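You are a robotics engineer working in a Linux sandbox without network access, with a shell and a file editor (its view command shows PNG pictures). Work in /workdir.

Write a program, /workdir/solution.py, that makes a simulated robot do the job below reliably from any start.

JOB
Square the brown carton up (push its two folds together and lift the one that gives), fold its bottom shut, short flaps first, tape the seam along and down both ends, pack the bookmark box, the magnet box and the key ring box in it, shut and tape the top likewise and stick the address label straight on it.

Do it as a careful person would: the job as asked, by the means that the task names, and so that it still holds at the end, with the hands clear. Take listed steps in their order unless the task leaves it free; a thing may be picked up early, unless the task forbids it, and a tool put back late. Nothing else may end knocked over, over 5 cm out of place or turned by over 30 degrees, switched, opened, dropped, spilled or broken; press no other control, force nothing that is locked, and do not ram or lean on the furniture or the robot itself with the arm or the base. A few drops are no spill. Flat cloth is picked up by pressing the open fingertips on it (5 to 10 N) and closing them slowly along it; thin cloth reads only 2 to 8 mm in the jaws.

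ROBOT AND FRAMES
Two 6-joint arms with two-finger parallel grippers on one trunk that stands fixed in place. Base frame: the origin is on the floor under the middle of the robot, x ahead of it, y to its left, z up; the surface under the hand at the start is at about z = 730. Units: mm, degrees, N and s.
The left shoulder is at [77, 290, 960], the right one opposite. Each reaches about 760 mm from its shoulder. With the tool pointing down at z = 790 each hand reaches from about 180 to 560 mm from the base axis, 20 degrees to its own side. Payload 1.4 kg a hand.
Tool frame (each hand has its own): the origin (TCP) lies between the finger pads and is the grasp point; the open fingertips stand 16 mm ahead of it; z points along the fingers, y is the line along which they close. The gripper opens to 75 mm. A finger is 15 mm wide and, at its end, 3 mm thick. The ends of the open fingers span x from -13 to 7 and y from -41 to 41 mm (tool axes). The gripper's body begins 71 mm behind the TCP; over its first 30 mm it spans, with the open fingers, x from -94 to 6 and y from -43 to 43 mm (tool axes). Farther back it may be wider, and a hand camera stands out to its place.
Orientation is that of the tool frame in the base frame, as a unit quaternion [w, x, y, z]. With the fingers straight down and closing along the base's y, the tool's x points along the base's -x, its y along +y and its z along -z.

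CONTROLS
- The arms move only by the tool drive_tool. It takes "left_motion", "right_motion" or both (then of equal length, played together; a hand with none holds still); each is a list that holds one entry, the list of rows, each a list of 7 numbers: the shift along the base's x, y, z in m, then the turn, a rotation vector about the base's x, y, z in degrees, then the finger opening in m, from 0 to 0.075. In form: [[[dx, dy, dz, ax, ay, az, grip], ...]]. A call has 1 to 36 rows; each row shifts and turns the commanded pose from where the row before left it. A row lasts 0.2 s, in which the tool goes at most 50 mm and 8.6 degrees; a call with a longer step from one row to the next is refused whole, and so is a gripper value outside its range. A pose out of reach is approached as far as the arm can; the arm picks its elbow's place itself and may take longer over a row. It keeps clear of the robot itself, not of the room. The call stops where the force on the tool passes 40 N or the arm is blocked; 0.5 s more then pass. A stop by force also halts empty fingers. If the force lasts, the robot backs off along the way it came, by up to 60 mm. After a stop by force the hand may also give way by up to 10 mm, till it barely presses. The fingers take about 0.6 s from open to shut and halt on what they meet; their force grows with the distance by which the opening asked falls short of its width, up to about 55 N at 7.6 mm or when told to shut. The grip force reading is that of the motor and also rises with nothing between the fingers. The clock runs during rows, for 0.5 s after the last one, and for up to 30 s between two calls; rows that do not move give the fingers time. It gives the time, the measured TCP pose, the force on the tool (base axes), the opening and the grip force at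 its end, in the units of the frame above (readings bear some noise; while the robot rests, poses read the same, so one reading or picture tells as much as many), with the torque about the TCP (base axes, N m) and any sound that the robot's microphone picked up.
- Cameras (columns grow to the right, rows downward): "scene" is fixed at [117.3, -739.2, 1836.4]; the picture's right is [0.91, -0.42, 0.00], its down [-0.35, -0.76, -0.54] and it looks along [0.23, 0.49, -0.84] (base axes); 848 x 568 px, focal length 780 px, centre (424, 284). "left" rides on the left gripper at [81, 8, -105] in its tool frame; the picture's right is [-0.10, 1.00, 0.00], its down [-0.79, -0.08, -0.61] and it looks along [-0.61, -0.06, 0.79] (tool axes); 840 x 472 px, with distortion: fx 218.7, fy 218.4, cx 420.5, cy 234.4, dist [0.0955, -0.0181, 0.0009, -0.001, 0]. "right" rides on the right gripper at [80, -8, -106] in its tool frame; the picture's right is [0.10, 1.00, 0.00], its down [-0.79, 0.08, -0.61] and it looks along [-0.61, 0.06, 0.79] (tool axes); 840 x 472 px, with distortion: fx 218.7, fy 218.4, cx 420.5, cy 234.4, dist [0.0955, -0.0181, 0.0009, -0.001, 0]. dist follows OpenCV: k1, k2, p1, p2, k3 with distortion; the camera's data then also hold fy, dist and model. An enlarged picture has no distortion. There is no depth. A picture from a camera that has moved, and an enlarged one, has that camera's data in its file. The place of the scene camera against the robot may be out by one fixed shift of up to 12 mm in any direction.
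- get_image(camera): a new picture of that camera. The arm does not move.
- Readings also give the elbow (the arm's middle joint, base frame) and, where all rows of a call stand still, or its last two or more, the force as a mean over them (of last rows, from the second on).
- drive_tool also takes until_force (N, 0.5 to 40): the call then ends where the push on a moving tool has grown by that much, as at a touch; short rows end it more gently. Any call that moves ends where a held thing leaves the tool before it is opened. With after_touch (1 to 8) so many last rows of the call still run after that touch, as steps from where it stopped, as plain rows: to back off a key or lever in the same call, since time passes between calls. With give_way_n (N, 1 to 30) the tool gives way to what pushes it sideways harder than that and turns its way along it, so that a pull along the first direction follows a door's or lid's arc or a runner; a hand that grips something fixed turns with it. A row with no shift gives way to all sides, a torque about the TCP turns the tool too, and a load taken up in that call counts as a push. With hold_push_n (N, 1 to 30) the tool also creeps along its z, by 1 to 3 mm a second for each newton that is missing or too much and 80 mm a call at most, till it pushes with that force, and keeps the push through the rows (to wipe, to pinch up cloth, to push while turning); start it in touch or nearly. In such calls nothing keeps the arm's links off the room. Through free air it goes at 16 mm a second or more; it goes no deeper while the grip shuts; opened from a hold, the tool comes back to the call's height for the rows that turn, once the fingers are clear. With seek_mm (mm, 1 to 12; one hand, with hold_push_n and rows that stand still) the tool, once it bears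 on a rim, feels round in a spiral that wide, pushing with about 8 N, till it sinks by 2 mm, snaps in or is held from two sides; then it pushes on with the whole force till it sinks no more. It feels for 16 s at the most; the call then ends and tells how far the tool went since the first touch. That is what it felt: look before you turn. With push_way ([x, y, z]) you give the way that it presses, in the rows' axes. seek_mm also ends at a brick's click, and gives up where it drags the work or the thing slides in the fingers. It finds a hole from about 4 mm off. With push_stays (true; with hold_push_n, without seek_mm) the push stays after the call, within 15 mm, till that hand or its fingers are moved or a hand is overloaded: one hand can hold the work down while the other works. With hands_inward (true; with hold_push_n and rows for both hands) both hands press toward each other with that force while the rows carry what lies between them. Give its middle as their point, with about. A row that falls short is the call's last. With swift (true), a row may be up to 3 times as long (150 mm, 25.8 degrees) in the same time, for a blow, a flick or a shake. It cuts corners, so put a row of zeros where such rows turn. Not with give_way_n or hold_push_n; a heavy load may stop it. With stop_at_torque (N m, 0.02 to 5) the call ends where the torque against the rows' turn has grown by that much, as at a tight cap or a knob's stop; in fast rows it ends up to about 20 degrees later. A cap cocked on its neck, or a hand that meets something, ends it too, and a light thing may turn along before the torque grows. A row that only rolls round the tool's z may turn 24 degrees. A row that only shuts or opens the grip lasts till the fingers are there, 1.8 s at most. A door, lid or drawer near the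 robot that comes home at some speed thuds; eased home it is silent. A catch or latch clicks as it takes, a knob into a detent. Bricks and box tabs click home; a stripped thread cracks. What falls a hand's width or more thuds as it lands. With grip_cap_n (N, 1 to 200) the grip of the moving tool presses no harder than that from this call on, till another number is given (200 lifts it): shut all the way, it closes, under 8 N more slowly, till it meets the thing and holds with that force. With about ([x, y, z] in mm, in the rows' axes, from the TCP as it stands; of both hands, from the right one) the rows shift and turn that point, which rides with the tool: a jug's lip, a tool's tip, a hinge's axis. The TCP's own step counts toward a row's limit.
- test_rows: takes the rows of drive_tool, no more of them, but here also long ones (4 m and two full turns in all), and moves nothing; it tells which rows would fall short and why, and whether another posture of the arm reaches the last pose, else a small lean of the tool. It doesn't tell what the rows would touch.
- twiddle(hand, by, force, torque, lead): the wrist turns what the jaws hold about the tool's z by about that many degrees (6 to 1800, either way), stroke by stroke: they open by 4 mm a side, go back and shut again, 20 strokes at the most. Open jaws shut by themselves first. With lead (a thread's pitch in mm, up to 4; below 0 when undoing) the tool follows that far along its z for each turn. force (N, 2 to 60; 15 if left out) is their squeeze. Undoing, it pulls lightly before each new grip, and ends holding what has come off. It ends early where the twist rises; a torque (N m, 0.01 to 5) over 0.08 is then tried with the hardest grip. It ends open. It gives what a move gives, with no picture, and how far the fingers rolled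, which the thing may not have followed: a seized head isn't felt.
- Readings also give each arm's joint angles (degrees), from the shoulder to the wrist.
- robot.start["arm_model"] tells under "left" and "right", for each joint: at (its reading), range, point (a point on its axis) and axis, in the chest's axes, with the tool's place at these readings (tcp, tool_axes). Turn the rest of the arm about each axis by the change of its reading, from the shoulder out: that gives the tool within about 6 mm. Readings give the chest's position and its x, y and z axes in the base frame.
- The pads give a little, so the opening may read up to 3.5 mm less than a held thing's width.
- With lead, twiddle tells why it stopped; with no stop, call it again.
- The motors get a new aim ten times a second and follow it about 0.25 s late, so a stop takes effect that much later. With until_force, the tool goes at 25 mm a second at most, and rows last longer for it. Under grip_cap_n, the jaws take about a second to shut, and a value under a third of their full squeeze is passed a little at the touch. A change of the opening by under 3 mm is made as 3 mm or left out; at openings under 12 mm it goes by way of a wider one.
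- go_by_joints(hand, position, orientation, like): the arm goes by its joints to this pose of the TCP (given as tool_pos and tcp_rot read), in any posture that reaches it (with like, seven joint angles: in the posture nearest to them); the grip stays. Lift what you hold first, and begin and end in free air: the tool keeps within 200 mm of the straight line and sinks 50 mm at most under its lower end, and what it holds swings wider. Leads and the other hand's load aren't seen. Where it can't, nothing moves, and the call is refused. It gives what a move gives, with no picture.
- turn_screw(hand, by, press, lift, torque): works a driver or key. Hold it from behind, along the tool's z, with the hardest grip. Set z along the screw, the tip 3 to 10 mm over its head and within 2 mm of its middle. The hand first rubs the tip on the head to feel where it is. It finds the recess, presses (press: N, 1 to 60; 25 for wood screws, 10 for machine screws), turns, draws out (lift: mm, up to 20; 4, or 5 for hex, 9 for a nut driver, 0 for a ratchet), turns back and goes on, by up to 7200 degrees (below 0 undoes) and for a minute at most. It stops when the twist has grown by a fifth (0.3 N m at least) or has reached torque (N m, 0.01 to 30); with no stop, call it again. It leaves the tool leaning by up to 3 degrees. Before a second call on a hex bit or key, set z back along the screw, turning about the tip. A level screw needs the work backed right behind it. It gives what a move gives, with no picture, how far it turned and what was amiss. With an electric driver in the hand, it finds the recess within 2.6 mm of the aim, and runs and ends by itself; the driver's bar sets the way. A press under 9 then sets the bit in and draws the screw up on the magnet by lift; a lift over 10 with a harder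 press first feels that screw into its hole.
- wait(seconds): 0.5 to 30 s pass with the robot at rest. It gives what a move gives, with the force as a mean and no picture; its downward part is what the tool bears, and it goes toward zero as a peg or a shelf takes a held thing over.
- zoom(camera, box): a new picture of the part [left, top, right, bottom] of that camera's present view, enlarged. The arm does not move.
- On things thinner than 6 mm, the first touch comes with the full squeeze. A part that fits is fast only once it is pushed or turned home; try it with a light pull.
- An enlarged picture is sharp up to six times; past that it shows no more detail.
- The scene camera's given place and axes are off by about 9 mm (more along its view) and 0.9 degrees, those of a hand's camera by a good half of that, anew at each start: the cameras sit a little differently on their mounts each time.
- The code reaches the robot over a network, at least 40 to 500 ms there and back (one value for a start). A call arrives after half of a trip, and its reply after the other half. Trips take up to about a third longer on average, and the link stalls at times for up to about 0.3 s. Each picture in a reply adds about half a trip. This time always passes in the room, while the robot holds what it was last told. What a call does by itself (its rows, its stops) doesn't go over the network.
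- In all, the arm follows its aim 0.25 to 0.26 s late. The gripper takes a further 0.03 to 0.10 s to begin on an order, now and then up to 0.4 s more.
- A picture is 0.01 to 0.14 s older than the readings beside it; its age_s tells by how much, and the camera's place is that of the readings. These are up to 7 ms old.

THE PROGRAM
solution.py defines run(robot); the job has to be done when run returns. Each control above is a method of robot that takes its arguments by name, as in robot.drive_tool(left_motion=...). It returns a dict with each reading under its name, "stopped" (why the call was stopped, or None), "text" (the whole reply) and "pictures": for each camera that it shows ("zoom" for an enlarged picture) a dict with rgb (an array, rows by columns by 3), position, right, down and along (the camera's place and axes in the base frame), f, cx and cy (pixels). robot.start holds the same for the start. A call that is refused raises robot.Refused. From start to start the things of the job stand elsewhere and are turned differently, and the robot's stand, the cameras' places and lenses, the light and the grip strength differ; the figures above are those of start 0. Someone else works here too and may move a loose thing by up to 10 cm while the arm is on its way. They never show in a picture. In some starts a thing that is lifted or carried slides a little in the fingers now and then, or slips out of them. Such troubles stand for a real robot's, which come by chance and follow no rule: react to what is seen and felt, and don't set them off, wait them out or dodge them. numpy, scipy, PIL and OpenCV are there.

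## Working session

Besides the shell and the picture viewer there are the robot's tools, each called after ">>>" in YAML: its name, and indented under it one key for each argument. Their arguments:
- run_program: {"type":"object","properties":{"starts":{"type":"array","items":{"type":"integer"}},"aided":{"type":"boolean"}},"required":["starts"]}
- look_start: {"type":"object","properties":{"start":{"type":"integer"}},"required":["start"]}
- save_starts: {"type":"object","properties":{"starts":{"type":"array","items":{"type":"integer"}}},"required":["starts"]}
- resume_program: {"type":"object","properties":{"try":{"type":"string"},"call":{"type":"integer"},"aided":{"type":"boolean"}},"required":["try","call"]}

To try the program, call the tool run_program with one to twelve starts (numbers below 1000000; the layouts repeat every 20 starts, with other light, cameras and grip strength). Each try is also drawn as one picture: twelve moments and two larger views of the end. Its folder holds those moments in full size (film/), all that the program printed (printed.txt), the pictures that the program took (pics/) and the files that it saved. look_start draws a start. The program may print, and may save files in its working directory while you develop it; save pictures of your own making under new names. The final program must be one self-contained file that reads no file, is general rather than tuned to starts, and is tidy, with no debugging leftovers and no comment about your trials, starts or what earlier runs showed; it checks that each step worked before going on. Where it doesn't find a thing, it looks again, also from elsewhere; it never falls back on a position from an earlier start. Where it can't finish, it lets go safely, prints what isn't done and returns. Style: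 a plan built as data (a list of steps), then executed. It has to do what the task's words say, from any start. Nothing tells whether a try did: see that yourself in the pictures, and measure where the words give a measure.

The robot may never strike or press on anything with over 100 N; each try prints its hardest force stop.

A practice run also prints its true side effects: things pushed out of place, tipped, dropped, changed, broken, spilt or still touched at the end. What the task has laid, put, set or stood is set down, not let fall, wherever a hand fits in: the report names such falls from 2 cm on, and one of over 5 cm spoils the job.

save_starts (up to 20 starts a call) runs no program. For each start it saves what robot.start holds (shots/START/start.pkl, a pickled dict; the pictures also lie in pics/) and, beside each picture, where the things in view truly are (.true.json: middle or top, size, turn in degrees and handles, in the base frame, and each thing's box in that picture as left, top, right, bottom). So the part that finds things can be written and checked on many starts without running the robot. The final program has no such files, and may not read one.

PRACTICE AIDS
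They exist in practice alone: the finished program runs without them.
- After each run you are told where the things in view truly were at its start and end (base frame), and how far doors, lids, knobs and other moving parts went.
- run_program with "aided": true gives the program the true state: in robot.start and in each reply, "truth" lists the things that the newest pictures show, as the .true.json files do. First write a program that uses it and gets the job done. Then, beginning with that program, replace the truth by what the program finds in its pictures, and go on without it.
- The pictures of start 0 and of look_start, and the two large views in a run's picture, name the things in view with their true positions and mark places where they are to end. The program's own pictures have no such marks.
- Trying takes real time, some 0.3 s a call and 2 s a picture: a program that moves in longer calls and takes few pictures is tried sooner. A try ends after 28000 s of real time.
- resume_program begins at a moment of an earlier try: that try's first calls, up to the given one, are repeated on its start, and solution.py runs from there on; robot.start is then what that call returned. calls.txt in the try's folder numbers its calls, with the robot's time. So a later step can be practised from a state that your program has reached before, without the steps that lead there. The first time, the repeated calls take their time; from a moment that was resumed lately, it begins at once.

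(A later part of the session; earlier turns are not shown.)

```bash
cd /workdir/fin; cat a_geometry.py b_rig.py
```

```text
"""Makes up a flat carton, packs three boxes in it, tapes it shut and labels it.

The arms first calibrate themselves from what their cameras see. After that every
place is a true place in the base frame (mm, degrees, N), found with the hand cameras.
"""
import itertools
import math
import re
from collections import namedtuple
from contextlib import contextmanager
from dataclasses import dataclass, field, replace
from functools import cached_property, partial

import cv2
import numpy as np
from scipy import sparse
from scipy.spatial.distance import cdist
from scipy.spatial.transform import Rotation

LEFT, RIGHT = "left", "right"
HANDS = (LEFT, RIGHT)
SIDE = {LEFT: 1, RIGHT: -1}
OTHER = {LEFT: RIGHT, RIGHT: LEFT}
TABLE_Z = 730.0


class Trouble(Exception):
    """A step did not go as it should."""


class Blocked(Trouble):
    """There is no way to a goal."""


class Moved(Trouble):
    """A thing is not where the step was planned for."""


# ---------------------------------------------------------------- geometry

def vec(*values):
    return np.array(values, float)


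UP = vec(0, 0, 1)


def norm(v):
    return float(np.linalg.norm(v))


def unit(v):
    v = np.asarray(v, float)
    return v / np.linalg.norm(v, axis=-1, keepdims=True)


def cos_sin(angle):
    return math.cos(math.radians(angle)), math.sin(math.radians(angle))


def rx(angle):
    c, s = cos_sin(angle)
    return np.array([[1, 0, 0], [0, c, -s], [0, s, c]])


def ry(angle):
    c, s = cos_sin(angle)
    return np.array([[c, 0, s], [0, 1, 0], [-s, 0, c]])


def rz(angle):
    c, s = cos_sin(angle)
    return np.array([[c, -s, 0], [s, c, 0], [0, 0, 1]])


def spin(turn):
    """The rotation matrix of a rotation vector."""
    return cv2.Rodrigues(np.radians(np.asarray(turn, float)))[0]


def turn_of(rotation):
    """The rotation vector of a rotation matrix."""
    return np.degrees(Rotation.from_matrix(rotation).as_rotvec())


def heading(v):
    return math.degrees(math.atan2(v[1], v[0]))


def wrap(angle, about=0.0, period=360.0):
    """The equivalent angle that lies nearest to `about`."""
    return about + (angle - about + period / 2) % period - period / 2


def axes(z, x):
    """The frame with this z whose x is nearest to the one given."""
    z = unit(z)
    x = unit(x - z * np.dot(x, z))
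    return np.column_stack([x, np.cross(z, x), z])


def leaning(toward, tilt=0.0, roll=0.0):
    """Fingers down, their tips leaning toward a heading; at roll 0 the camera trails."""
    return rz(toward) @ ry(180 - tilt) @ rz(roll)


def sideways(toward, dip, camera_side):
    """Fingers along a heading and dipping, one above the other; +1 has the camera on their left."""
    return leaning(toward, 90 - dip, 90 * camera_side)


def at_height(point, z):
    return vec(point[0], point[1], z)


Block = namedtuple("Block", "centre rotation half")


def block(centre, rotation, half):
    return Block(np.asarray(centre, float), np.asarray(rotation, float), np.asarray(half, float))


def spanning(low, high):
    low, high = vec(*low), vec(*high)
    return block((low + high) / 2, np.eye(3), (high - low) / 2)


def stacked(blocks):
    return Block(*map(np.array, zip(*blocks)))


def gaps(points, solids):
    """Signed distances from stacked blocks (rows) to points (columns)."""
    d = np.abs((points - solids.centre[:, None]) @ solids.rotation) - solids.half[:, None]
    return np.sqrt((np.maximum(d, 0) ** 2).sum(-1)) + np.minimum(d.max(-1), 0)


def best(options, score, enough=math.inf):
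    """The best option and its score; score(option, floor) may give up below the floor."""
    winner, floor = None, -math.inf
    for option in options:
        value = score(option, floor)
        if value > floor:
            winner, floor = option, value
            if floor >= enough:
                break
    return winner, floor


# ---------------------------------------------------------------- kinematics

SHOULDER = {LEFT: vec(60, 300, 960), RIGHT: vec(60, -300, 960)}
LIMITS = np.array([[-148, 173], [-88, 118], [2, 175], [-88, 88], [2, 178], [-118, 118]], float)
STIFFNESS = vec(300, 300, 280, 17, 15, 12)  # N m per radian, of the motors
TIP = vec(3, 0, 16)  # the end of the shut fingers, in the tool frame
Chain = namedtuple("Chain", "axes points frames tcp rotation")


def chain(hand, q, shift=0.0, tilt=np.eye(3)):
    """Joint axes, points on them, link frames and the tool's pose; the shoulder may be shifted and tilted."""
    s, p1 = -SIDE[hand], SHOULDER[hand] + shift
    f1 = tilt @ rz(s * q[0])
    f2 = f1 @ ry(q[1])
    f3 = f2 @ ry(q[2] - 90)
    f4 = f3 @ ry(q[3])
    f5 = f4 @ rz(s * (90 - q[4]))
    f6 = f5 @ rx(s * q[5])
    p2 = p1 + 20 * f1[:, 0]
    p3 = p2 + 264 * f2[:, 2]
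    p4 = p3 + 245 * f3[:, 0] + 60 * f3[:, 2]
    p5 = p4 + 74 * f4[:, 0]
    rotation = f6[:, ::-1] * [-1, 1, 1]
    return Chain(np.array([s * f1[:, 2], f1[:, 1], f1[:, 1], f1[:, 1], -s * f4[:, 2], s * f5[:, 0]]),
                 np.array([p1, p2, p3, p4, p5, p5]), (f1, f2, f3, f4, f5),
                 p5 + rotation @ (44, 0, 166.3), rotation)


def forward(hand, q):
    return chain(hand, q)[3:]


def inverse(hand, tcp, rotation):
    """Joint angles for a pose (None out of reach) and their least margin to a limit."""
    s = -SIDE[hand]
    wrist = tcp - rotation @ (44, 0, 166.3) - SHOULDER[hand]
    swing = heading(wrist)
    wrist, z = rz(-swing) @ wrist, rz(-swing) @ rotation[:, 2]
    pitch = math.degrees(math.atan2(-z[2], z[0]))
    yaw = math.degrees(math.asin(min(1.0, max(-1.0, z[1]))))
    c, si = cos_sin(pitch)
    out, high = wrist[0] - 20 - 74 * c, wrist[2] + 74 * si
    upper, fore, span = 264, math.hypot(245, 60), math.hypot(out, high)
    c = (span ** 2 - upper ** 2 - fore ** 2) / (2 * upper * fore)
    if abs(c) > 1:
        return None, -10 - abs(span - upper - fore) / 3
    bend = math.acos(c)
    q2 = math.degrees(math.atan2(out, high) - math.atan2(fore * math.sin(bend), upper + fore * c))
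    q3 = math.degrees(bend + math.atan2(60, 245))
    rest = (rz(swing) @ ry(pitch) @ rz(yaw)).T @ rotation[:, 1]
    q = vec(s * swing, q2, q3, wrap(pitch - q2 - q3 + 90), 90 - s * yaw, s * heading(rest[1:]))
    return q, min((q - LIMITS[:, 0]).min(), (LIMITS[:, 1] - q).min(), math.degrees(bend))


def joint_torques(links, point, force, joints=6):
    """What a force at a point of the arm does to the joints before it (N m)."""
    x, y, z = force
    torque = (links.axes * ((point - links.points) @ np.array([[0, -z, y], [z, 0, -x], [-y, x, 0]]))).sum(1) / 1000
    torque[joints:] = 0
    return torque


def weight_torques(hand, q):
    links = chain(hand, q)
    p = links.points
    parts = ((13, (p[1] + p[2]) / 2, 2), (9, (p[2] + p[3]) / 2, 3), (4.5, (p[3] + p[4]) / 2, 4),
             (4, p[4], 5), (7, links.tcp + links.rotation @ (-36, 0, -95), 6))
    return sum(joint_torques(links, point, -weight * UP, joints) for weight, point, joints in parts)


@dataclass
class ArmModel:
    """How an arm and its camera truly lie, against what is read."""
    hand: str
    mount_at: np.ndarray
    mount_axes: np.ndarray
    offsets: np.ndarray = field(default_factory=lambda: np.zeros(6))
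    flex: np.ndarray = field(default_factory=lambda: vec(0, 0.07, 0.02, 0.4, 0.7, 0.1))
    shift: np.ndarray = field(default_factory=lambda: np.zeros(3))
    tilt: np.ndarray = field(default_factory=lambda: ry(-0.9))

    def links(self, q):
        return chain(self.hand, q, self.shift, self.tilt)

    def inverse(self, tcp, rotation):
        shoulder = SHOULDER[self.hand]
        return inverse(self.hand, shoulder + (tcp - shoulder - self.shift) @ self.tilt, self.tilt.T @ rotation)

    def error(self, q):
        return self.offsets + self.flex * weight_torques(self.hand, q)

    def camera(self, q_read):
        tcp, rotation = self.links(q_read + self.error(q_read))[3:]
        return tcp + rotation @ self.mount_at, rotation @ self.mount_axes


# ---------------------------------------------------------------- the arms

NO_PUSH = vec(0, 0, 0)
FINGER = np.array([[x, 1.5 + (16 - z) * 0.13, z, 1.5 + (16 - z) * 0.13] for z in (14, 7, -2, -13, -27, -44, -63)
                   for x in np.linspace(4, -11 - (16 - z) * 0.9, 3 + (16 - z) // 20)])
GRIPPER = np.array([[x, y, -86, 17] for x in (-80, -56, -32, -8) for y in (-29, 0, 29)]
                   + [[-2, y, -68, 12] for y in (-24, 0, 24)]
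                   + [[-44, 0, -122, 34], [0, 0, -118, 14], [30, 0, -118, 14], [58, 0, -116, 14]], float)
TOOL_BALLS, ARM_BALLS = 2 * len(FINGER) + len(GRIPPER) + 1, 16
REACH_PER_DEGREE = vec(9, 9, 6, 4.5, 3.2, 2.2)
PLATE_FRONT, PLATE_Z = 161, (796, 860)  # the plate on which the arms stand
ROBOT_BODY = [spanning((-160, -420, PLATE_Z[0]), (PLATE_FRONT, 420, PLATE_Z[1])), spanning((-80, -45, 850), (10, 45, 1900)),
              spanning((-140, -150, 0), (95, 150, 800)), *(spanning((10, y - 50, 850), (112, y + 50, 980)) for y in (300, -300))]
OWN_BODY = stacked(ROBOT_BODY)


@dataclass(frozen=True)
class Aim:
    """Where a hand is to be, and with what force it is to push there at a point of the tool."""
    tcp: np.ndarray
    rotation: np.ndarray
    grip: float
    push: np.ndarray = field(default_factory=NO_PUSH.copy)
    at: np.ndarray = field(default_factory=TIP.copy)

    @property
    def point(self):
        return self.tcp + self.rotation @ self.at

    def moved(self, shift):
        return replace(self, tcp=self.tcp + shift, push=NO_PUSH)

    def up(self, height):
        return self.moved(height * UP)

    def back(self, length):
        return self.moved(-length * self.rotation[:, 2])

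    def gripping(self, grip):
        return replace(self, grip=grip)

    def pushing(self, force):
        return replace(self, push=np.asarray(force, float))

    def toward(self, other, share):
        def mix(a, b):
            return a + (b - a) * share
        rotation = spin(turn_of(other.rotation @ self.rotation.T) * share) @ self.rotation
        return Aim(mix(self.tcp, other.tcp), rotation, other.grip, mix(self.push, other.push), mix(self.at, other.at))


def tip_at(point, rotation, grip=0.0, at=TIP):
    return Aim(point - rotation @ at, rotation, grip, at=at)


def balls(hand, links, grip, cargo=None):
    """The bulk of an arm, as rows of x, y, z and radius."""
    finger = FINGER + (0, grip / 2, 0, 0)
    tool = [finger, finger * (1, -1, 1, 1), GRIPPER, [[84, 8 * SIDE[hand], -110, 22]]]
    tool = np.vstack(tool if cargo is None else tool + [cargo.bulk])
    tool[:, :3] = tool[:, :3] @ links.rotation.T + links.tcp
    _, shoulder, elbow, forearm_end, wrist, _ = links.points
    along, motor = links.frames[2][:, 0], links.frames[3][:, 2]
    arm = [(*wrist, 35), (*(wrist + 56 * motor), 38), (*((wrist + forearm_end) / 2 + 20 * motor), 32), (*elbow, 58)]
    arm += [(*(forearm_end - d * along), 38 if d in (0, 240) else 34) for d in range(0, 241, 40)]
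    arm += [(*(shoulder + (elbow - shoulder) * share), 42) for share in (0, 0.2, 0.4, 0.6, 0.8)]
    return np.vstack([tool, arm])


def apart(a, b):
    return (cdist(a[:, :3], b[:, :3]) - a[:, 3:] - b[:, 3]).min()


class Arm:
    """One arm: its model, what it was last told, and what it holds."""

    def __init__(self, hand, start):
        picture = start["pictures"][hand]
        self.hand, self.reading = hand, start
        tcp, rotation = self.sent = self.read_pose()
        facing = axes(np.array(picture["along"]), np.array(picture["right"]))
        self.model = ArmModel(hand, rotation.T @ (picture["position"] - tcp), rotation.T @ facing)
        self.trim = np.zeros(6)
        self.cargo = None  # what it holds, in the tool frame
        self.aim = Aim(tcp, rotation, 75.0)
        self.aim = self.here()

    def read(self, name):
        return self.reading[f"{self.hand}_{name}"]

    def read_pose(self):
        w, x, y, z = self.read("tcp_rot")
        return vec(*self.read("tool_pos")), Rotation.from_quat([x, y, z, w]).as_matrix()

    def read_joints(self):
        return vec(*self.read("joint angles"))[[0, 1, 3, 4, 5, 6]]

    def loaded_joints(self):
        """The joints as read, less what the links bend under the load and the push."""
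        q = self.read_joints()
        return q - self.model.flex * self.torques(q, self.aim)

    def joints(self):
        q = self.loaded_joints()
        return q + self.model.error(q)

    def pose(self, q=None):
        return self.model.links(self.joints() if q is None else q)[3:]

    def here(self):
        """The aim that asks for nothing but the present pose."""
        return Aim(*self.pose(), self.aim.grip, at=self.aim.at)

    def gap(self):
        return self.read("finger_gap")

    def bulk(self, q=None, grip=None):
        links = self.model.links(self.joints() if q is None else q)
        return balls(self.hand, links, self.gap() if grip is None else grip, self.cargo)

    def room(self, q, grip, own, solids):
        """The distance of the arm's bulk from the solids, and from the robot's body as the robot itself reckons it."""
        least = (gaps(own[:-5, :3], solids) - own[:-5, 3]).min()
        if (gaps(own[:-5, :3], OWN_BODY) - own[:-5, 3]).min() > 50:
            return least
        read = balls(self.hand, chain(self.hand, q - self.model.error(q)), grip)[:-5]
        return min(least, (gaps(read[:, :3], OWN_BODY) - read[:, 3]).min() - 2)

    def solve(self, aim):
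        """True joint angles for an aim, and how many degrees they stay off the limits."""
        q, margin = self.model.inverse(aim.tcp, aim.rotation)
        if q is None:
            return None, margin
        q_read = q - self.model.offsets
        return q, min((q_read - LIMITS[:, 0]).min(), (LIMITS[:, 1] - q_read).min(), q[2] - 18)

    def torques(self, q, aim):
        """What the joints have to bear for the load and the push."""
        links = self.model.links(q)
        torque = joint_torques(links, aim.point, aim.push)
        if self.cargo is not None:
            torque += joint_torques(links, self.cargo.carried(aim).at(*self.cargo.balance), self.cargo.weight * UP)
        return torque

    def command(self, aim):
        """The pose to ask for, so that the hand truly gets to the aim."""
        q, margin = self.solve(aim)
        if margin < -4:
            raise Trouble(f"the {self.hand} hand can't reach {aim.tcp.round()}")
        give = self.torques(q, aim) * (np.degrees(1 / STIFFNESS) + self.model.flex)
        return forward(self.hand, q - self.model.error(q) + self.trim + give)

    def correct(self, share, blocked=NO_PUSH):
        """Trims the command by a share of what the hand is off, except along a blocked direction."""
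        aim = self.aim.moved(blocked * np.dot(self.here().point - self.aim.point, blocked))
        wanted = self.solve(aim)[0]
        if wanted is not None:
            self.trim = self.trim + share * (wanted - self.joints())


class Rig:
    """Moves the arms in true coordinates, round the things that stand in the room."""

    def __init__(self, robot):
        self.robot = robot
        self.arms = {hand: Arm(hand, robot.start) for hand in HANDS}
        self.things = {}
        self.heard = []
        self.random = np.random.default_rng(0)

    def __getitem__(self, hand):
        return self.arms[hand]

    def solids(self, *without, extra=()):
        standing = [b for name, thing in self.things.items() if name not in without for b in thing.blocks()]
        return stacked(ROBOT_BODY + standing + list(extra))

    def take_reading(self, reply):
        for arm in self.arms.values():
            arm.reading = {name: value for name, value in reply.items() if name.startswith(arm.hand + "_")}
        self.heard += re.findall(r"[a-z]+", " ".join(re.findall(r"heard: (.*)", reply["text"])))

    # -- straight moves

    def send(self, tracks, **options):
        """Plays equally long lists of aims. Gives the reason for a stop, if any."""
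        poses = {hand: [self[hand].sent] + [self[hand].command(aim) for aim in track] for hand, track in tracks.items()}
        count = len(next(iter(tracks.values())))
        plan = []
        for i in range(count):
            ends = {hand: (Aim(*poses[hand][i], 0), Aim(*poses[hand][i + 1], tracks[hand][i].grip)) for hand in tracks}
            parts = max(rows_between(a, b, 49, 8.5) for a, b in ends.values())
            plan += [(i, {hand: a.toward(b, (k + 1) / parts) for hand, (a, b) in ends.items()}) for k in range(parts)]
        for first in range(0, len(plan), 36):
            batch = plan[first:first + 36]
            lines = {hand: [Aim(*self[hand].sent, 0)] + [row[hand] for _, row in batch] for hand in tracks}
            motions = {f"{hand}_motion": [[row_of(a, b) for a, b in zip(line, line[1:])]]
                       for hand, line in lines.items()}
            reply = self.robot.drive_tool(**motions, **options)
            self.take_reading(reply)
            stop = reply["stopped"] or next((line for line in reply["text"].splitlines() if "out of reach" in line), None)
            for hand, line in lines.items():
                self.book(self[hand], line, tracks[hand][batch[-1][0]], stop)
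            if stop:
                return stop
        return None

    @staticmethod
    def book(arm, line, aim, stop):
        """Notes where a call has left the commanded pose."""
        if not stop:
            arm.sent, arm.aim = (line[-1].tcp, line[-1].rotation), aim
            return
        arm.sent = arm.read_pose()
        if "on the row's line" in stop:
            spots = [a.toward(b, share) for a, b in zip(line, line[1:]) for share in np.linspace(0, 1, 11)]
            nearest = min(spots, key=lambda spot: norm(spot.tcp - arm.sent[0]))
            arm.sent = nearest.tcp, nearest.rotation
        arm.aim = aim
        arm.aim = arm.here()

    def move(self, *steps, speed=25, turn=7, touch=None, loose=False, **options):
        """Goes straight through the steps, each a dict of aims by hand; speed and turn are per row.

        With touch (N) it ends at a touch and tells whether there was one. With loose, it goes on
        when something that lay between the fingers leaves them.
        """
        latest = {hand: self[hand].aim for step in steps for hand in step}
        tracks = {hand: [] for hand in latest}
        for step in steps:
            goal = {**latest, **step}
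            count = max(rows_between(latest[hand], goal[hand], speed, turn) for hand in goal)
            for hand in goal:
                tracks[hand] += [latest[hand].toward(goal[hand], (i + 1) / count) for i in range(count)]
            latest = goal
        if touch:
            options["until_force"] = touch
        stop = self.send(tracks, **options)
        while stop and loose and "left the tool" in stop:
            done = int(np.argmin(sum(cdist([self[hand].aim.tcp], [aim.tcp for aim in track])[0]
                                     for hand, track in tracks.items())))
            done = min(done + 1, len(next(iter(tracks.values()))) - 1)
            tracks = {hand: track[done:] for hand, track in tracks.items()}
            stop = self.send(tracks, **options)
        if stop and not (touch and "as much as was asked" in stop):
            raise Trouble(stop.split(";")[0])
        return bool(stop)

    def grip(self, hands, opening, force=200):
        """Opens or shuts the fingers where they are."""
        step = {hand: self[hand].aim.gripping(opening) for hand in hands}
        self.move(step, loose=True, grip_cap_n=force)

    def settle(self, *hands):
        """Makes up for friction in the joints, until the hands are at their aims."""
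        for _ in range(2):
            off = [hand for hand in hands if rows_between(self[hand].here(), self[hand].aim, 1.2, 0.7) > 1]
            if not off:
                return
            for hand in off:
                self[hand].correct(0.85)
            self.move({hand: self[hand].aim for hand in off})

    def feel_down(self, hand, depth, force=4):
        """Lowers the hand to a touch and gives the aim there."""
        if not self.move({hand: self[hand].aim.up(-depth)}, speed=4, touch=force):
            raise Trouble(f"the {hand} hand found nothing under it")
        return self[hand].aim

    # -- moves through free air

    def clearance(self, hand, q, grip, solids, other):
        own = self[hand].bulk(q, grip)
        return min(self[hand].room(q, grip, own, solids), apart(own, other))

    def ease(self, moments, without=(), floor=-math.inf):
        """The least margin over some moments, in mm to anything; a degree to a joint's limit counts as 3.

        A moment is a dict of aims by hand. Under "at" it may have a thing that the fingertips work on:
        to that and to the table, the fingers may come the nearer the nearer their tips are. Under
        "cargo" it may have what the hands hold, by hand.
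        """
        least, solved = math.inf, []
        for moment in moments:
            joints = {}
            for hand in moment.keys() & HANDS:
                joints[hand], margin = self[hand].solve(moment[hand])
                least = min(least, 3 * margin if margin > 0 else margin - 200)
                if least <= floor or joints[hand] is None:
                    return least
            solved.append((moment, joints))
        solids, table = self.solids("table", *without), self.things["table"].blocks()
        for moment, joints in solved:
            worked, bulks = stacked(table + (moment["at"].blocks() if "at" in moment else [])), []
            for hand, q in joints.items():
                aim = moment[hand]
                own = balls(hand, self[hand].model.links(q), aim.grip, moment.get("cargo", {}).get(hand))
                depth = np.linalg.norm(((own[:, :3] - aim.tcp) @ aim.rotation - TIP)[:, ::2], axis=1)
                depth[TOOL_BALLS:len(own) - ARM_BALLS] = 0
                close = (gaps(own[:, :3], worked).min(0) - own[:, 3]) * np.maximum(1, 90 / np.maximum(depth, 1))
                least = min(least, close[depth > 26].min(), self[hand].room(q, aim.grip, own, solids))
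                bulks.append(own)
            if len(bulks) > 1:
                least = min(least, apart(*bulks))
            if least <= floor:
                break
        return least

    def route(self, hand, goal, solids, other, distance, room=28.0):
        """Joint angles of a way that keeps clear of everything and ends at that distance from the other arm, or None."""
        arm = self[hand]
        low, high = LIMITS.T + arm.model.offsets + [[1], [-1]]
        first, (last, margin) = np.clip(arm.joints(), low, high), arm.solve(goal)
        grip = max(goal.grip, arm.gap())
        if margin < -1 or apart(arm.bulk(last, grip), other) < distance:
            return None
        ends = [(q, self.clearance(hand, q, grip, solids, other) - 3) for q in (first, last)]

        def free(a, b):
            count = math.ceil(span(a, b) / 18)
            for i in self.random.permutation(count):
                q = a + (b - a) * (i + 1) / count
                needed = min(room, *(least + 0.08 * span(q, end) for end, least in ends))
                if self.clearance(hand, q, grip, solids, other) < needed:
                    return False
            return True

        def sample(spread):
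            q = first + (last - first) * self.random.random() + spread * (self.random.normal(size=6) * 20 - (0, 12, 0, 0, 0, 0))
            return np.clip(q, np.maximum(low, (-95, -60, 25, -88, 2, -118)), np.minimum(high, (100, 90, 165, 88, 178, 118)))

        return connect(first, last, free, sample)

    def travel(self, goals, without=(), speed=42):
        """Takes the hands to their goals through free air, one after the other."""
        solids = self.solids(*without)
        for order in itertools.permutations(goals):
            bulks, routes = {hand: self[hand].bulk() for hand in HANDS}, {}
            for hand in order:
                routes[hand] = self.route(hand, goals[hand], solids, bulks[OTHER[hand]], 0 if hand == order[-1] else 30)
                if routes[hand] is None:
                    break
                bulks[hand] = self[hand].bulk(routes[hand][-1], goals[hand].grip)
            else:
                for hand, route in routes.items():
                    self.follow(hand, route, goals[hand], speed)
                return
        raise Blocked(f"no free way for the {' and '.join(goals)} hand")

    def follow(self, hand, route, goal, speed):
        arm, track = self[hand], []
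        for a, b in zip(route, route[1:]):
            spots = [Aim(*arm.pose(a + (b - a) * share), goal.grip) for share in np.linspace(0, 1, 9)]
            count = math.ceil(sum(max(norm(u.tcp - v.tcp) / speed, norm(turn_of(u.rotation @ v.rotation.T)) * 5.4 / speed)
                                  for u, v in zip(spots, spots[1:])) + 1e-6)
            track += [Aim(*arm.pose(a + (b - a) * (i + 1) / count), goal.grip) for i in range(count)]
            track.append(track[-1])
        track[-1] = goal
        arm.trim = np.zeros(6)
        stop = self.send({hand: track})
        if stop:
            raise Trouble(stop.split(";")[0])
        if arm.cargo is None and rows_between(Aim(*arm.sent, 0), Aim(*arm.read_pose(), 0), 3, 1.5) > 1:
            arm.sent = arm.read_pose()
            self.move({hand: goal})


def rows_between(a, b, speed, turn):
    angle = norm(turn_of(b.rotation @ a.rotation.T))
    return max(1, math.ceil(max(norm(b.tcp - a.tcp) / speed, angle / turn) - 1e-6))


def row_of(a, b):
    return [*((b.tcp - a.tcp) / 1000).tolist(), *turn_of(b.rotation @ a.rotation.T).tolist(), float(b.grip) / 1000]


def span(a, b):
    """Roughly how far an arm sweeps between two sets of joint angles (mm)."""
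    return norm((a - b) * REACH_PER_DEGREE)


def connect(first, last, free, sample, tries=500):
    """Grows a tree of free moves from each end until they meet, then cuts the corners."""
    if free(first, last):
        return [first, last]
    trees = [[first]], [[last]]

    def nearest(tree, q):
        return min(tree, key=lambda branch: span(branch[-1], q))

    for attempt in range(tries):
        side, q = attempt % 2, sample(min(2.0, 0.4 + attempt / 100))
        branch = nearest(trees[side], q)
        q = branch[-1] + (q - branch[-1]) * min(1, (120 if attempt % 4 > 1 else 400) / max(span(q, branch[-1]), 1))
        if not free(branch[-1], q):
            continue
        trees[side].append(branch + [q])
        rest = nearest(trees[1 - side], q)
        if free(q, rest[-1]):
            way = branch + [q] + rest[::-1]
            way, short, i = way[::-1] if side else way, [first], 0
            while i < len(way) - 1:
                i = next(j for j in range(len(way) - 1, i, -1) if j == i + 1 or free(way[i], way[j]))
                short.append(way[i])
            return short
    return None
```

```bash
cd /workdir/fin; cat d_things.py f_job.py
```

```text
# ---------------------------------------------------------------- the things

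def loop(*corners):
    return list(zip(corners, corners[1:] + corners[:1]))


def rectangle(x, y, half_x, half_y, z):
    return loop(*(vec(x + i * half_x, y + j * half_y, z) for i, j in ((1, 1), (1, -1), (-1, -1), (-1, 1))))


def circle(x, y, radius, z, parts=16):
    return loop(*(vec(x, y, z) + radius * rz(360 * k / parts)[:, 0] for k in range(parts)))


def cuboid(x, y, half_x, half_y, low, high):
    foot, top = rectangle(x, y, half_x, half_y, low), rectangle(x, y, half_x, half_y, high)
    return top + foot + [(a[0], b[0]) for a, b in zip(foot, top)]


@dataclass(frozen=True)
class Thing:
    """Something with a pose, edges to be seen and blocks to be kept clear of."""
    centre: np.ndarray
    rotation: np.ndarray
    spacing, weight, balance = 12, 0.0, (0, 0, 0)

    @property
    def yaw(self):
        return wrap(heading(self.rotation[:, 1]) - 90)

    def at(self, x, y, z):
        return self.centre + self.rotation @ (x, y, z)

    def placed(self, spot, yaw):
        return replace(self, centre=at_height(spot, self.centre[2]), rotation=rz(yaw - self.yaw) @ self.rotation)

    def seen_from(self, aim):
        """The thing in the frame of a tool."""
        return replace(self, centre=(self.centre - aim.tcp) @ aim.rotation, rotation=aim.rotation.T @ self.rotation)

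    def carried(self, aim):
        """A thing given in the frame of a tool, in the base frame."""
        return replace(self, centre=aim.tcp + aim.rotation @ self.centre, rotation=aim.rotation @ self.rotation)

    def aim_for(self, target, grip=0.0):
        """For a thing given in the frame of a tool: the aim that brings it to the target's pose."""
        rotation = target.rotation @ self.rotation.T
        return Aim(target.centre - rotation @ self.centre, rotation, grip)

    @cached_property
    def outline(self):
        """Points along all of its edges."""
        points = [np.linspace(a, b, 2 + int(norm(b - a) / 30)) for a, b in self.edges()]
        return np.vstack(points) @ self.rotation.T + self.centre

    @cached_property
    def bulk(self):
        return np.column_stack([self.outline, np.full(len(self.outline), 3)])

    def varied(self, name, amount):
            return replace(self, centre=self.centre + amount * np.eye(3)["xyz".index(name)])
        if name == "yaw":
            return replace(self, rotation=rz(amount) @ self.rotation)
        return replace(self, rotation=self.rotation @ {"roll": rx, "pitch": ry, "turn": rz}[name](amount))

    def parts(self):
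        return []

    def blocks(self):
        return [Block(self.at(*part.centre), self.rotation @ part.rotation, part.half) for part in self.parts()]

    def screens(self):
        """The blocks that hide what lies behind them."""
        return self.blocks()

    def edges(self):
        return []

    def sharp(self):
        """Which of the edges can be seen as such."""
        return np.ones(len(self.edges()), bool)


@dataclass(frozen=True)
class Unknown(Thing):
    """The space in which anything may stand before the robot has looked."""

    def parts(self):
        return [spanning((100, -900, 600), (1000, 330, 815)), spanning((-400, 330, 600), (1000, 1200, 880)),
                block(vec(490, -220, TABLE_Z) + ry(30) @ (60, 0, 150), ry(30), (60, 330, 160))]


@dataclass(frozen=True)
class Table(Thing):
    """Its origin is the near left corner of its top. Whatever stands beside it is given a wide berth."""
    spacing = 30
    width = 1010

    def parts(self):
        return [spanning((0, -self.width, -40), (900, 0, 0)), spanning((-500, 0, -100), (420, 700, 0)),
                spanning((-500, 170, -100), (900, 900, 130)),
                spanning((-300, -self.width - 600, -100), (900, -self.width - 90, 130))]

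    def screens(self):
        return []

    def edges(self):
        return [(vec(0, 0, 0), vec(520, 0, 0)), (vec(0, 0, 0), vec(0, -self.width, 0))]

    def overhang(self, points):
        """How far the outermost of the points lies beyond the near edge or a side edge."""
        local = (np.asarray(points) - self.centre) @ self.rotation
        return max(-local[:, 0].min(), local[:, 1].max(), -self.width - local[:, 1].min())


@dataclass(frozen=True)
class Plate(Thing):
    """The front of the plate on which the arms stand."""
    spacing = 20

    def edges(self):
        return [(vec(PLATE_FRONT, -380, z), vec(PLATE_FRONT, 380, z)) for z in PLATE_Z]


@dataclass(frozen=True)
class Leaflet(Thing):
    """Its origin is the middle of its lower edge."""
    spacing = 25

    def parts(self):
        return [block(ry(30) @ (5, 0, 153), ry(30), (5, 212, 155)), block(ry(30) @ (50, 0, 60), ry(30), (50, 212, 62)),
                spanning((0, -210, -20), (195, 210, 1)), spanning((60, -210, 0), (195, 210, 90))]

    def edges(self):
        return [(ry(30) @ (0, *a), ry(30) @ (0, *b)) for a, b in loop((210, 3), (210, 303), (-210, 303), (-210, 3))]


@dataclass(frozen=True)
class Label(Thing):
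    def edges(self):
        return rectangle(0, 0, *LABEL_HALF, 0)


@dataclass(frozen=True)
class Feeder(Label):
    """The label feeder. Its origin is the middle of the label, which sticks out toward -x."""

    def parts(self):
        return [spanning((-30, -60, -75), (84, 60, -3)), spanning((-57, -38, -3), (-30, 38, 0))]


@dataclass(frozen=True)
class Box(Thing):
    size: tuple = ()
    weight = 0.7

    def parts(self):
        return [block((0, 0, 0), np.eye(3), vec(*self.size) / 2)]

    def edges(self):
        length, width, height = vec(*self.size) / 2
        return cuboid(0, 0, length, width, -height, height)


@dataclass(frozen=True)
class Gun(Thing):
    """The tape gun as it lies on its side, with x toward its nose."""
    spacing, weight, balance = 9, 4.6, (20, -10, 0)

    @cached_property
    def bulk(self):
        return np.column_stack([GUN_BALLS[:, :3] @ self.rotation.T + self.centre, GUN_BALLS[:, 3]])

    def parts(self):
        roll = [block(GUN_HUB, rz(turn), (52, 22, 29)) for turn in (0, 45, 90, 135)]
        return roll + [block((-88.5, -17, 0), np.eye(3), (64.5, 11, 19)), block((118, -36, 0), rz(-35), (44, 16, 29))]

    def screens(self):
        return self.blocks()[4:5]

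    def edges(self):
        return (circle(*GUN_HUB[:2], 37, 25) + circle(*GUN_HUB[:2], 53, 24)
                + cuboid(-88.5, -17, 64, 10, -17, 17) + circle(*GUN_ROLLER[:2], 11.5, 25, 6))


LABEL_HALF = (57, 38)
GUN_HUB, GUN_ROLLER = vec(41, 9.5, 0), vec(142, -51, 0)
GUN_BALLS = np.array([[*(GUN_HUB + 27 * rz(turn)[:, 0] + z * UP), 28] for turn in range(0, 360, 60) for z in (-6, 6)]
                     + [[x, y, z, 15] for x, y in ((142, -51), (125, -32), (105, -20)) for z in (-15, 15)]
                     + [[x, -17, 0, 18] for x in range(-135, -10, 25)])

FLAP = 80
SIDES = ("far", "left", "near", "right")


@dataclass(frozen=True)
class Carton(Thing):
    """The carton. Its z points to the end that is worked on, its y to the left along the seam.

    shear is the angle between its walls (90 when square). flaps holds how far the four flaps at
    that end are folded in, under the same for all those at the other end.
    """
    shear: float = 90.0
    flaps: tuple = (0.0, 0.0, 0.0, 0.0)
    under: float = 0.0
    spacing = 16

    @property
    def upright(self):
        return self.rotation[2, 2] > 0.5

    def flap(self, side):
        return self.flaps[SIDES.index(side)]

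    def folded(self, **angles):
        return replace(self, flaps=tuple(angles.get(side, angle) for side, angle in zip(SIDES, self.flaps)))

    def varied(self, name, amount):
        if name in SIDES:
            return self.folded(**{name: self.flap(name) + amount})
        if name == "shear":
            return replace(self, shear=self.shear + amount) if self.upright else self.sheared(self.shear + amount)
        return super().varied(name, amount).resting() if name == "pitch" else super().varied(name, amount)

    def resting(self):
        """The same carton, set down on the table."""
        lowest = (np.reshape(self.edges(), (-1, 3)) @ self.rotation[2]).min()
        return replace(self, centre=at_height(self.centre, TABLE_Z - lowest + 1.7 * (self.under > 45 or not self.upright)))

    def left_fold(self):
        """Of the lying carton: the middle of the fold on its left that lies on the table."""
        return at_height(self.at(0, 110 + 80 * cos_sin(self.shear)[0], 0), TABLE_Z)

    def sheared(self, shear):
        """The lying carton at another shear, with its lower wall where it is."""
        other = replace(self, shear=shear).resting()
        return replace(other, centre=other.centre + self.left_fold() - other.left_fold())

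    def turned_about(self):
        """The same carton, seen with its left and right exchanged."""
        return replace(self, rotation=self.rotation @ rz(180), flaps=self.flaps[2:] + self.flaps[:2])

    def wall(self, side):
        """A wall's middle, its outward normal, the way along it, its half length and half height."""
        c, s = cos_sin(self.shear)
        sign = 1 if side in ("far", "left") else -1
        if side in ("far", "near"):
            return sign * vec(80 * s + 1.7, -80 * c, 0), sign * vec(1, 0, 0), sign * vec(0, 1, 0), 110 + 1.7 * s, 51
        along = vec(-80 * s - 1.7, 80 * c, 0)
        return sign * vec(0, 110 + 1.7 * s, 0), sign * vec(c, s, 0), sign * unit(along), norm(along), 47

    def flap_frame(self, side, angle=None, end=1):
        """The middle of a flap's hinge, and axes: out of the flap, along the hinge, up the flap."""
        middle, out, along, _, height = self.wall(side)
        c, s = cos_sin((self.flap(side) if end > 0 else self.under) if angle is None else angle)
        up = c * end * UP - s * out
        return middle + end * height * UP, np.column_stack([np.cross(along, up), along, up])

    def on_flap(self, side, angle, reach, along=0.0, lift=0.0):
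        """A point of a flap folded by that angle: from its hinge, to its left, and off its outer face."""
        hinge, frame = self.flap_frame(side, angle)
        return self.at(*(hinge + frame @ (lift, along, reach)))

    def parts(self):
        parts = []
        for side in SIDES:
            middle, _, along, half, height = self.wall(side)
            parts.append(block(middle, np.column_stack([np.cross(along, UP), along, UP]), (1.7, half, height)))
            for end in (1, -1):
                hinge, frame = self.flap_frame(side, end=end)
                parts.append(block(hinge + frame[:, 2] * FLAP / 2, frame, (1.7, half - 3.5, FLAP / 2)))
        return parts

    def edges(self):
        edges = []
        for side in SIDES:
            middle, _, along, half, _ = self.wall(side)
            edges.append((middle + half * along - 47 * UP, middle + half * along + 47 * UP))
            for end in (1, -1):
                hinge, frame = self.flap_frame(side, end=end)
                edges += loop(*(hinge + frame @ (0, k * (half - 3.5), reach)
                                for k, reach in ((1, 0), (-1, 0), (-1, FLAP), (1, FLAP))))
        return edges

    def sharp(self):
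        sharp = []
        for side, angle in zip(SIDES, self.flaps):
            sharp.append(self.shear > 25 or side in ("left", "right"))
            for bend in (angle, self.under):
                sharp += [bend > 25, True, bend < 88 or side in ("far", "near"), True]
        return np.array(sharp)


# ---------------------------------------------------------------- the job's state, and looking at it

CARTON, GUN, FEEDER = "carton", "tape gun", "label feeder"
PARK = {hand: Aim(vec(200, 500 * SIDE[hand], 1040), leaning(50 * SIDE[hand], 20), 75.0) for hand in HANDS}
CLEAR_SIGHT = ry(-9)[:, 2]  # in the tool frame: the middle of what the camera sees past the fingers
GOOD_MATCH = 0.62
Load = namedtuple("Load", "name origin gap")
Load.__doc__ = "What a hand carries: its name, how it lay before, and how far it keeps the fingers apart."


def nearest_first(*offsets):
    """All combinations of the offsets, those from the start of each list first."""
    ranks = sorted(itertools.product(*(range(len(values)) for values in offsets)), key=norm)
    return [tuple(values[k] for values, k in zip(offsets, rank)) for rank in ranks]


def both_ways(step, count):
    return [0] + [sign * step * k for k in range(1, count + 1) for sign in (1, -1)]


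def displacement(a, b):
    return float(np.linalg.norm(a.outline - replace(a, centre=b.centre, rotation=b.rotation).outline, axis=1).max())


def choose(options, score, what, enough=25, least=2):
    option, margin = best(options, score, enough)
    if margin < least:
        raise Trouble(f"there is no room to {what}")
    return option


class Job:
    """What is known of the room, and the means to look at it."""

    def __init__(self, robot):
        self.rig = Rig(robot)
        self.things = self.rig.things
        self.things.update(unknown=Unknown(vec(0, 0, 0), np.eye(3)), table=Table(vec(100, 330, TABLE_Z), np.eye(3)))
        self.tints = self.gun_home = None
        self.loads, self.lost = {}, set()
        self.holding = False  # whether the left hand keeps the long flaps down

    @property
    def carton(self):
        return self.things[CARTON]

    @carton.setter
    def carton(self, carton):
        self.things[CARTON] = carton

    @contextmanager
    def supposing(self, name, thing):
        """For planning: the room with one thing elsewhere."""
        actual, self.things[name] = self.things[name], thing
        try:
            yield
        finally:
            self.things[name] = actual

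    def space(self, thing, *without, overhang=15):
        """How far a thing would be from all others, and from hanging too far over the table's edge."""
        foot = thing.outline[thing.outline[:, 2] < thing.outline[:, 2].min() + 12]
        return min(gaps(thing.outline, self.rig.solids("table", *without)).min(),
                   overhang + 20 - self.things["table"].overhang(foot))

    def park(self, *hands):
        away = {hand: PARK[hand] for hand in hands if norm(self.rig[hand].aim.tcp - PARK[hand].tcp) > 20}
        self.rig.travel(away)

    def take(self, hand, name, aim):
        """Notes that the hand has shut on a thing, which lies in it as if the hand were at the aim."""
        self.loads[hand] = Load(name, self.things.pop(name), self.rig[hand].gap())
        self.rig[hand].cargo = self.loads[hand].origin.seen_from(aim)

    def leave(self, hand, place):
        """Notes that the hand's load now lies at that place."""
        self.things[self.loads.pop(hand).name], self.rig[hand].cargo = place, None

    def sight_load(self, hand, cameras):
        """Measures how the load lies in the hand."""
        arm, name = self.rig[hand], self.loads[hand].name
        views, here = [View(self.rig, camera) for camera in cameras], arm.here()
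        fit = refine(arm.cargo.carried(here), views, self.screens(name), ("x", "y", "z", "roll", "pitch", "turn"))
        if fit.match < GOOD_MATCH:
            raise Trouble(f"the {name} can't be made out in the hand")
        arm.cargo = fit.thing.seen_from(here)

    def view_from(self, hand, eye, target):
        """Takes the camera to about the eye, with the target in plain sight."""
        arm, solids, other = self.rig[hand], self.rig.solids(), self.rig[OTHER[hand]].bulk()

        def aims():
            for *shift, roll in nearest_first((0, -50, 50, -100, -160), both_ways(65, 2), (0, -50, 50, 100), both_ways(30, 3)):
                rotation = axes(target - eye - shift, SHOULDER[hand] - eye - 150 * UP) @ rz(roll) @ ry(9)
                yield Aim(eye + shift - rotation @ arm.model.mount_at, rotation, 75.0 if arm.cargo is None else 0.0)

        def score(aim, floor):
            q, margin = arm.solve(aim)
            return 3 * margin if 3 * margin <= max(floor, 0) else min(3 * margin, self.rig.clearance(hand, q, 75, solids, other))

        self.rig.travel({hand: choose(aims(), score, f"look with the {hand} hand", least=8)})
        return View(self.rig, hand)

    def screens(self, name):
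        """What may hide a thing from the cameras."""
        held = [self.rig[hand].cargo.carried(self.rig[hand].here()) for hand, load in self.loads.items() if load.name != name]
        standing = [thing for other, thing in self.things.items() if other not in (name, "unknown", "table")]
        return ROBOT_BODY + [part for thing in standing + held for part in thing.blocks()]

    def search(self, name, views, free=()):
        """Looks for a thing in all that the views show, or widely round its last place."""
        others, last = self.screens(name), self.things.get(name)
        if name == CARTON:
            return (find_flat_carton(views, others) if last is None
                    else locate(last, views, others, {"x": 112, "y": 112, "yaw": 30}, free))
        near = None if last is None else last.centre
        if name in BOXES:
            return find_box(name, views, self.tints, others, near)
        return (find_gun if name == GUN else find_feeder)(views, self.tints, others, near)

    def accept(self, name, fit):
        """Notes a fit if it is good, and tells whether it was."""
        good = fit.match > GOOD_MATCH and fit.seen > 250
        if good:
            thing = fit.thing
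            if name in BOXES and name in self.things:
                thing = thing.placed(thing.centre, wrap(thing.yaw, self.things[name].yaw, 180))
            self.things[name] = thing
        return good

    def find(self, name, hand, free=(), spans=None):
        """Goes and looks at a thing, from more and more places until it is found."""
        views = []
        for turn, out, height in ((0, 170, 300), (-50, 200, 280), (50, 200, 280), (0, 60, 350)):
            target = self.things[name].centre
            away = rz(turn) @ unit(at_height(SHOULDER[hand] - target, 0))
            views.append(self.view_from(hand, target + out * away + height * UP, target))
            close = locate(self.things[name], views, self.screens(name), {**NEARBY, **(spans or {})}, free)
            if self.accept(name, close) or self.accept(name, self.search(name, views, free)):
                return
        raise Trouble(f"the {name} can't be found")

    def glance(self, name, hands, free=(), spans=None):
        """Looks at a thing from where the hands are. Tells whether it was seen near its last place."""
        views = [View(self.rig, hand) for hand in hands]
        return self.accept(name, locate(self.things[name], views, self.screens(name), {**NEARBY, **(spans or {})}, free))

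    def approach(self, name, goals, free=()):
        """Brings the hands up to a thing and makes sure that it still lies there."""
        goals = {hand: goals[hand] for hand in HANDS if hand in goals}
        before = self.things[name]
        try:
            self.rig.travel(goals)
        except Blocked:
            self.park(*goals)
            self.rig.travel(goals)
        if not self.glance(name, goals, free):
            self.find(name, next(iter(goals)), free)
            if displacement(before, self.things[name]) < 18:
                self.rig.travel(goals)
        if displacement(before, self.things[name]) >= 18:
            raise Moved(f"the {name} has moved")


CALIBRATION_JOINTS = {
    LEFT: ((43, 43, 50, 55, 123, 38), (29, 35, 70, 34, 52, -52), (19, 31, 102, -16, 20, -9),
           (50, 19, 155, -75, 110, 84), (39, 35, 62, 70, 82, -76), (-57, 13, 134, 72, 27, 3),
           (20, 39, 60, 75, 67, 58), (94, 1, 152, -72, 158, -85), (15, -73, 146, 35, 65, 62)),
    RIGHT: ((36, 42, 71, 76, 156, 94), (-35, 14, 153, -53, 30, 42), (-21, 35, 83, 66, 47, 43),
            (36, 39, 75, 78, 122, -21), (-18, 7, 115, 14, 38, -100), (32, 4, 155, -73, 121, 33),
            (57, 6, 151, -42, 158, -110), (37, 48, 45, 58, 111, 38), (32, -54, 165, -9, 123, 44))}
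# Eyes and targets: a first round over the table, and a second for what that missed.
SURVEYS = ({LEFT: (((290, 230, 1090), (340, 170, 730)), ((420, 120, 1100), (580, 80, 760)), ((300, 60, 1090), (330, -30, 730))),
            RIGHT: (((300, -200, 1100), (360, -170, 730)), ((420, -300, 1100), (560, -250, 740)),
                    ((380, -500, 1090), (520, -560, 750)), ((260, -480, 1090), (300, -570, 730)))},
           {LEFT: (((260, 60, 1060), (220, 90, 730)), ((400, 280, 1080), (560, 120, 760)), ((380, -20, 1100), (480, -60, 730))),
            RIGHT: (((260, -330, 1080), (260, -280, 730)), ((380, -120, 1100), (500, -40, 730)), ((330, -640, 1060), (440, -620, 750)))})


def look_round(job, sights, hand):
    views = [job.view_from(hand, vec(*eye), vec(*target)) for eye, target in sights[hand]]
    job.park(hand)
    return views


def survey(job):
    """Calibrates the arms on the table and the leaflet, and finds all things of the job."""
    rig, views, overview = job.rig, [], []
    job.park(*HANDS)
    for hand in HANDS:
        for joints in CALIBRATION_JOINTS[hand]:
            rig.travel({hand: Aim(*forward(hand, vec(*joints)), 75.0)})
            views.append(View(rig, hand))
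        overview += look_round(job, SURVEYS[0], hand)
    views += overview
    leaflet = find_leaflet(views[::2], calibrate(rig, views))
    if leaflet.match < GOOD_MATCH:
        raise Trouble("the leaflet can't be made out")
    job.things["leaflet"], job.tints = leaflet.thing, table_tints(views)
    missing = [FEEDER, *BOXES, GUN, CARTON]
    for sights in (*SURVEYS[1:], None):
        missing = [name for name in missing if not job.accept(name, job.search(name, overview))]
        if missing and sights is None:
            raise Trouble(f"the {' and the '.join(missing)} can't be found")
        if missing:
            overview += [view for hand in HANDS for view in look_round(job, sights, hand)]
    table = find_table(views, job.screens("table"))
    if table.match < GOOD_MATCH:
        raise Trouble("the table's edges can't be made out")
    plate = locate(Plate(vec(0, 0, 0), np.eye(3)), views, [], {"x": 21}, ["z"])
    shift = vec(-plate.thing.centre[0] * (plate.match > GOOD_MATCH), 0, 0)
    job.things["table"] = level(rig, table.thing, views, shift)
    for name in ("leaflet", FEEDER, *BOXES, GUN, CARTON):
        thing = job.things[name].varied("x", shift[0])
        job.things[name] = refine(thing, views, job.screens(name), ("x", "y", "yaw"), (4, 3, 2, 2)).thing
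    del job.things["unknown"]
```

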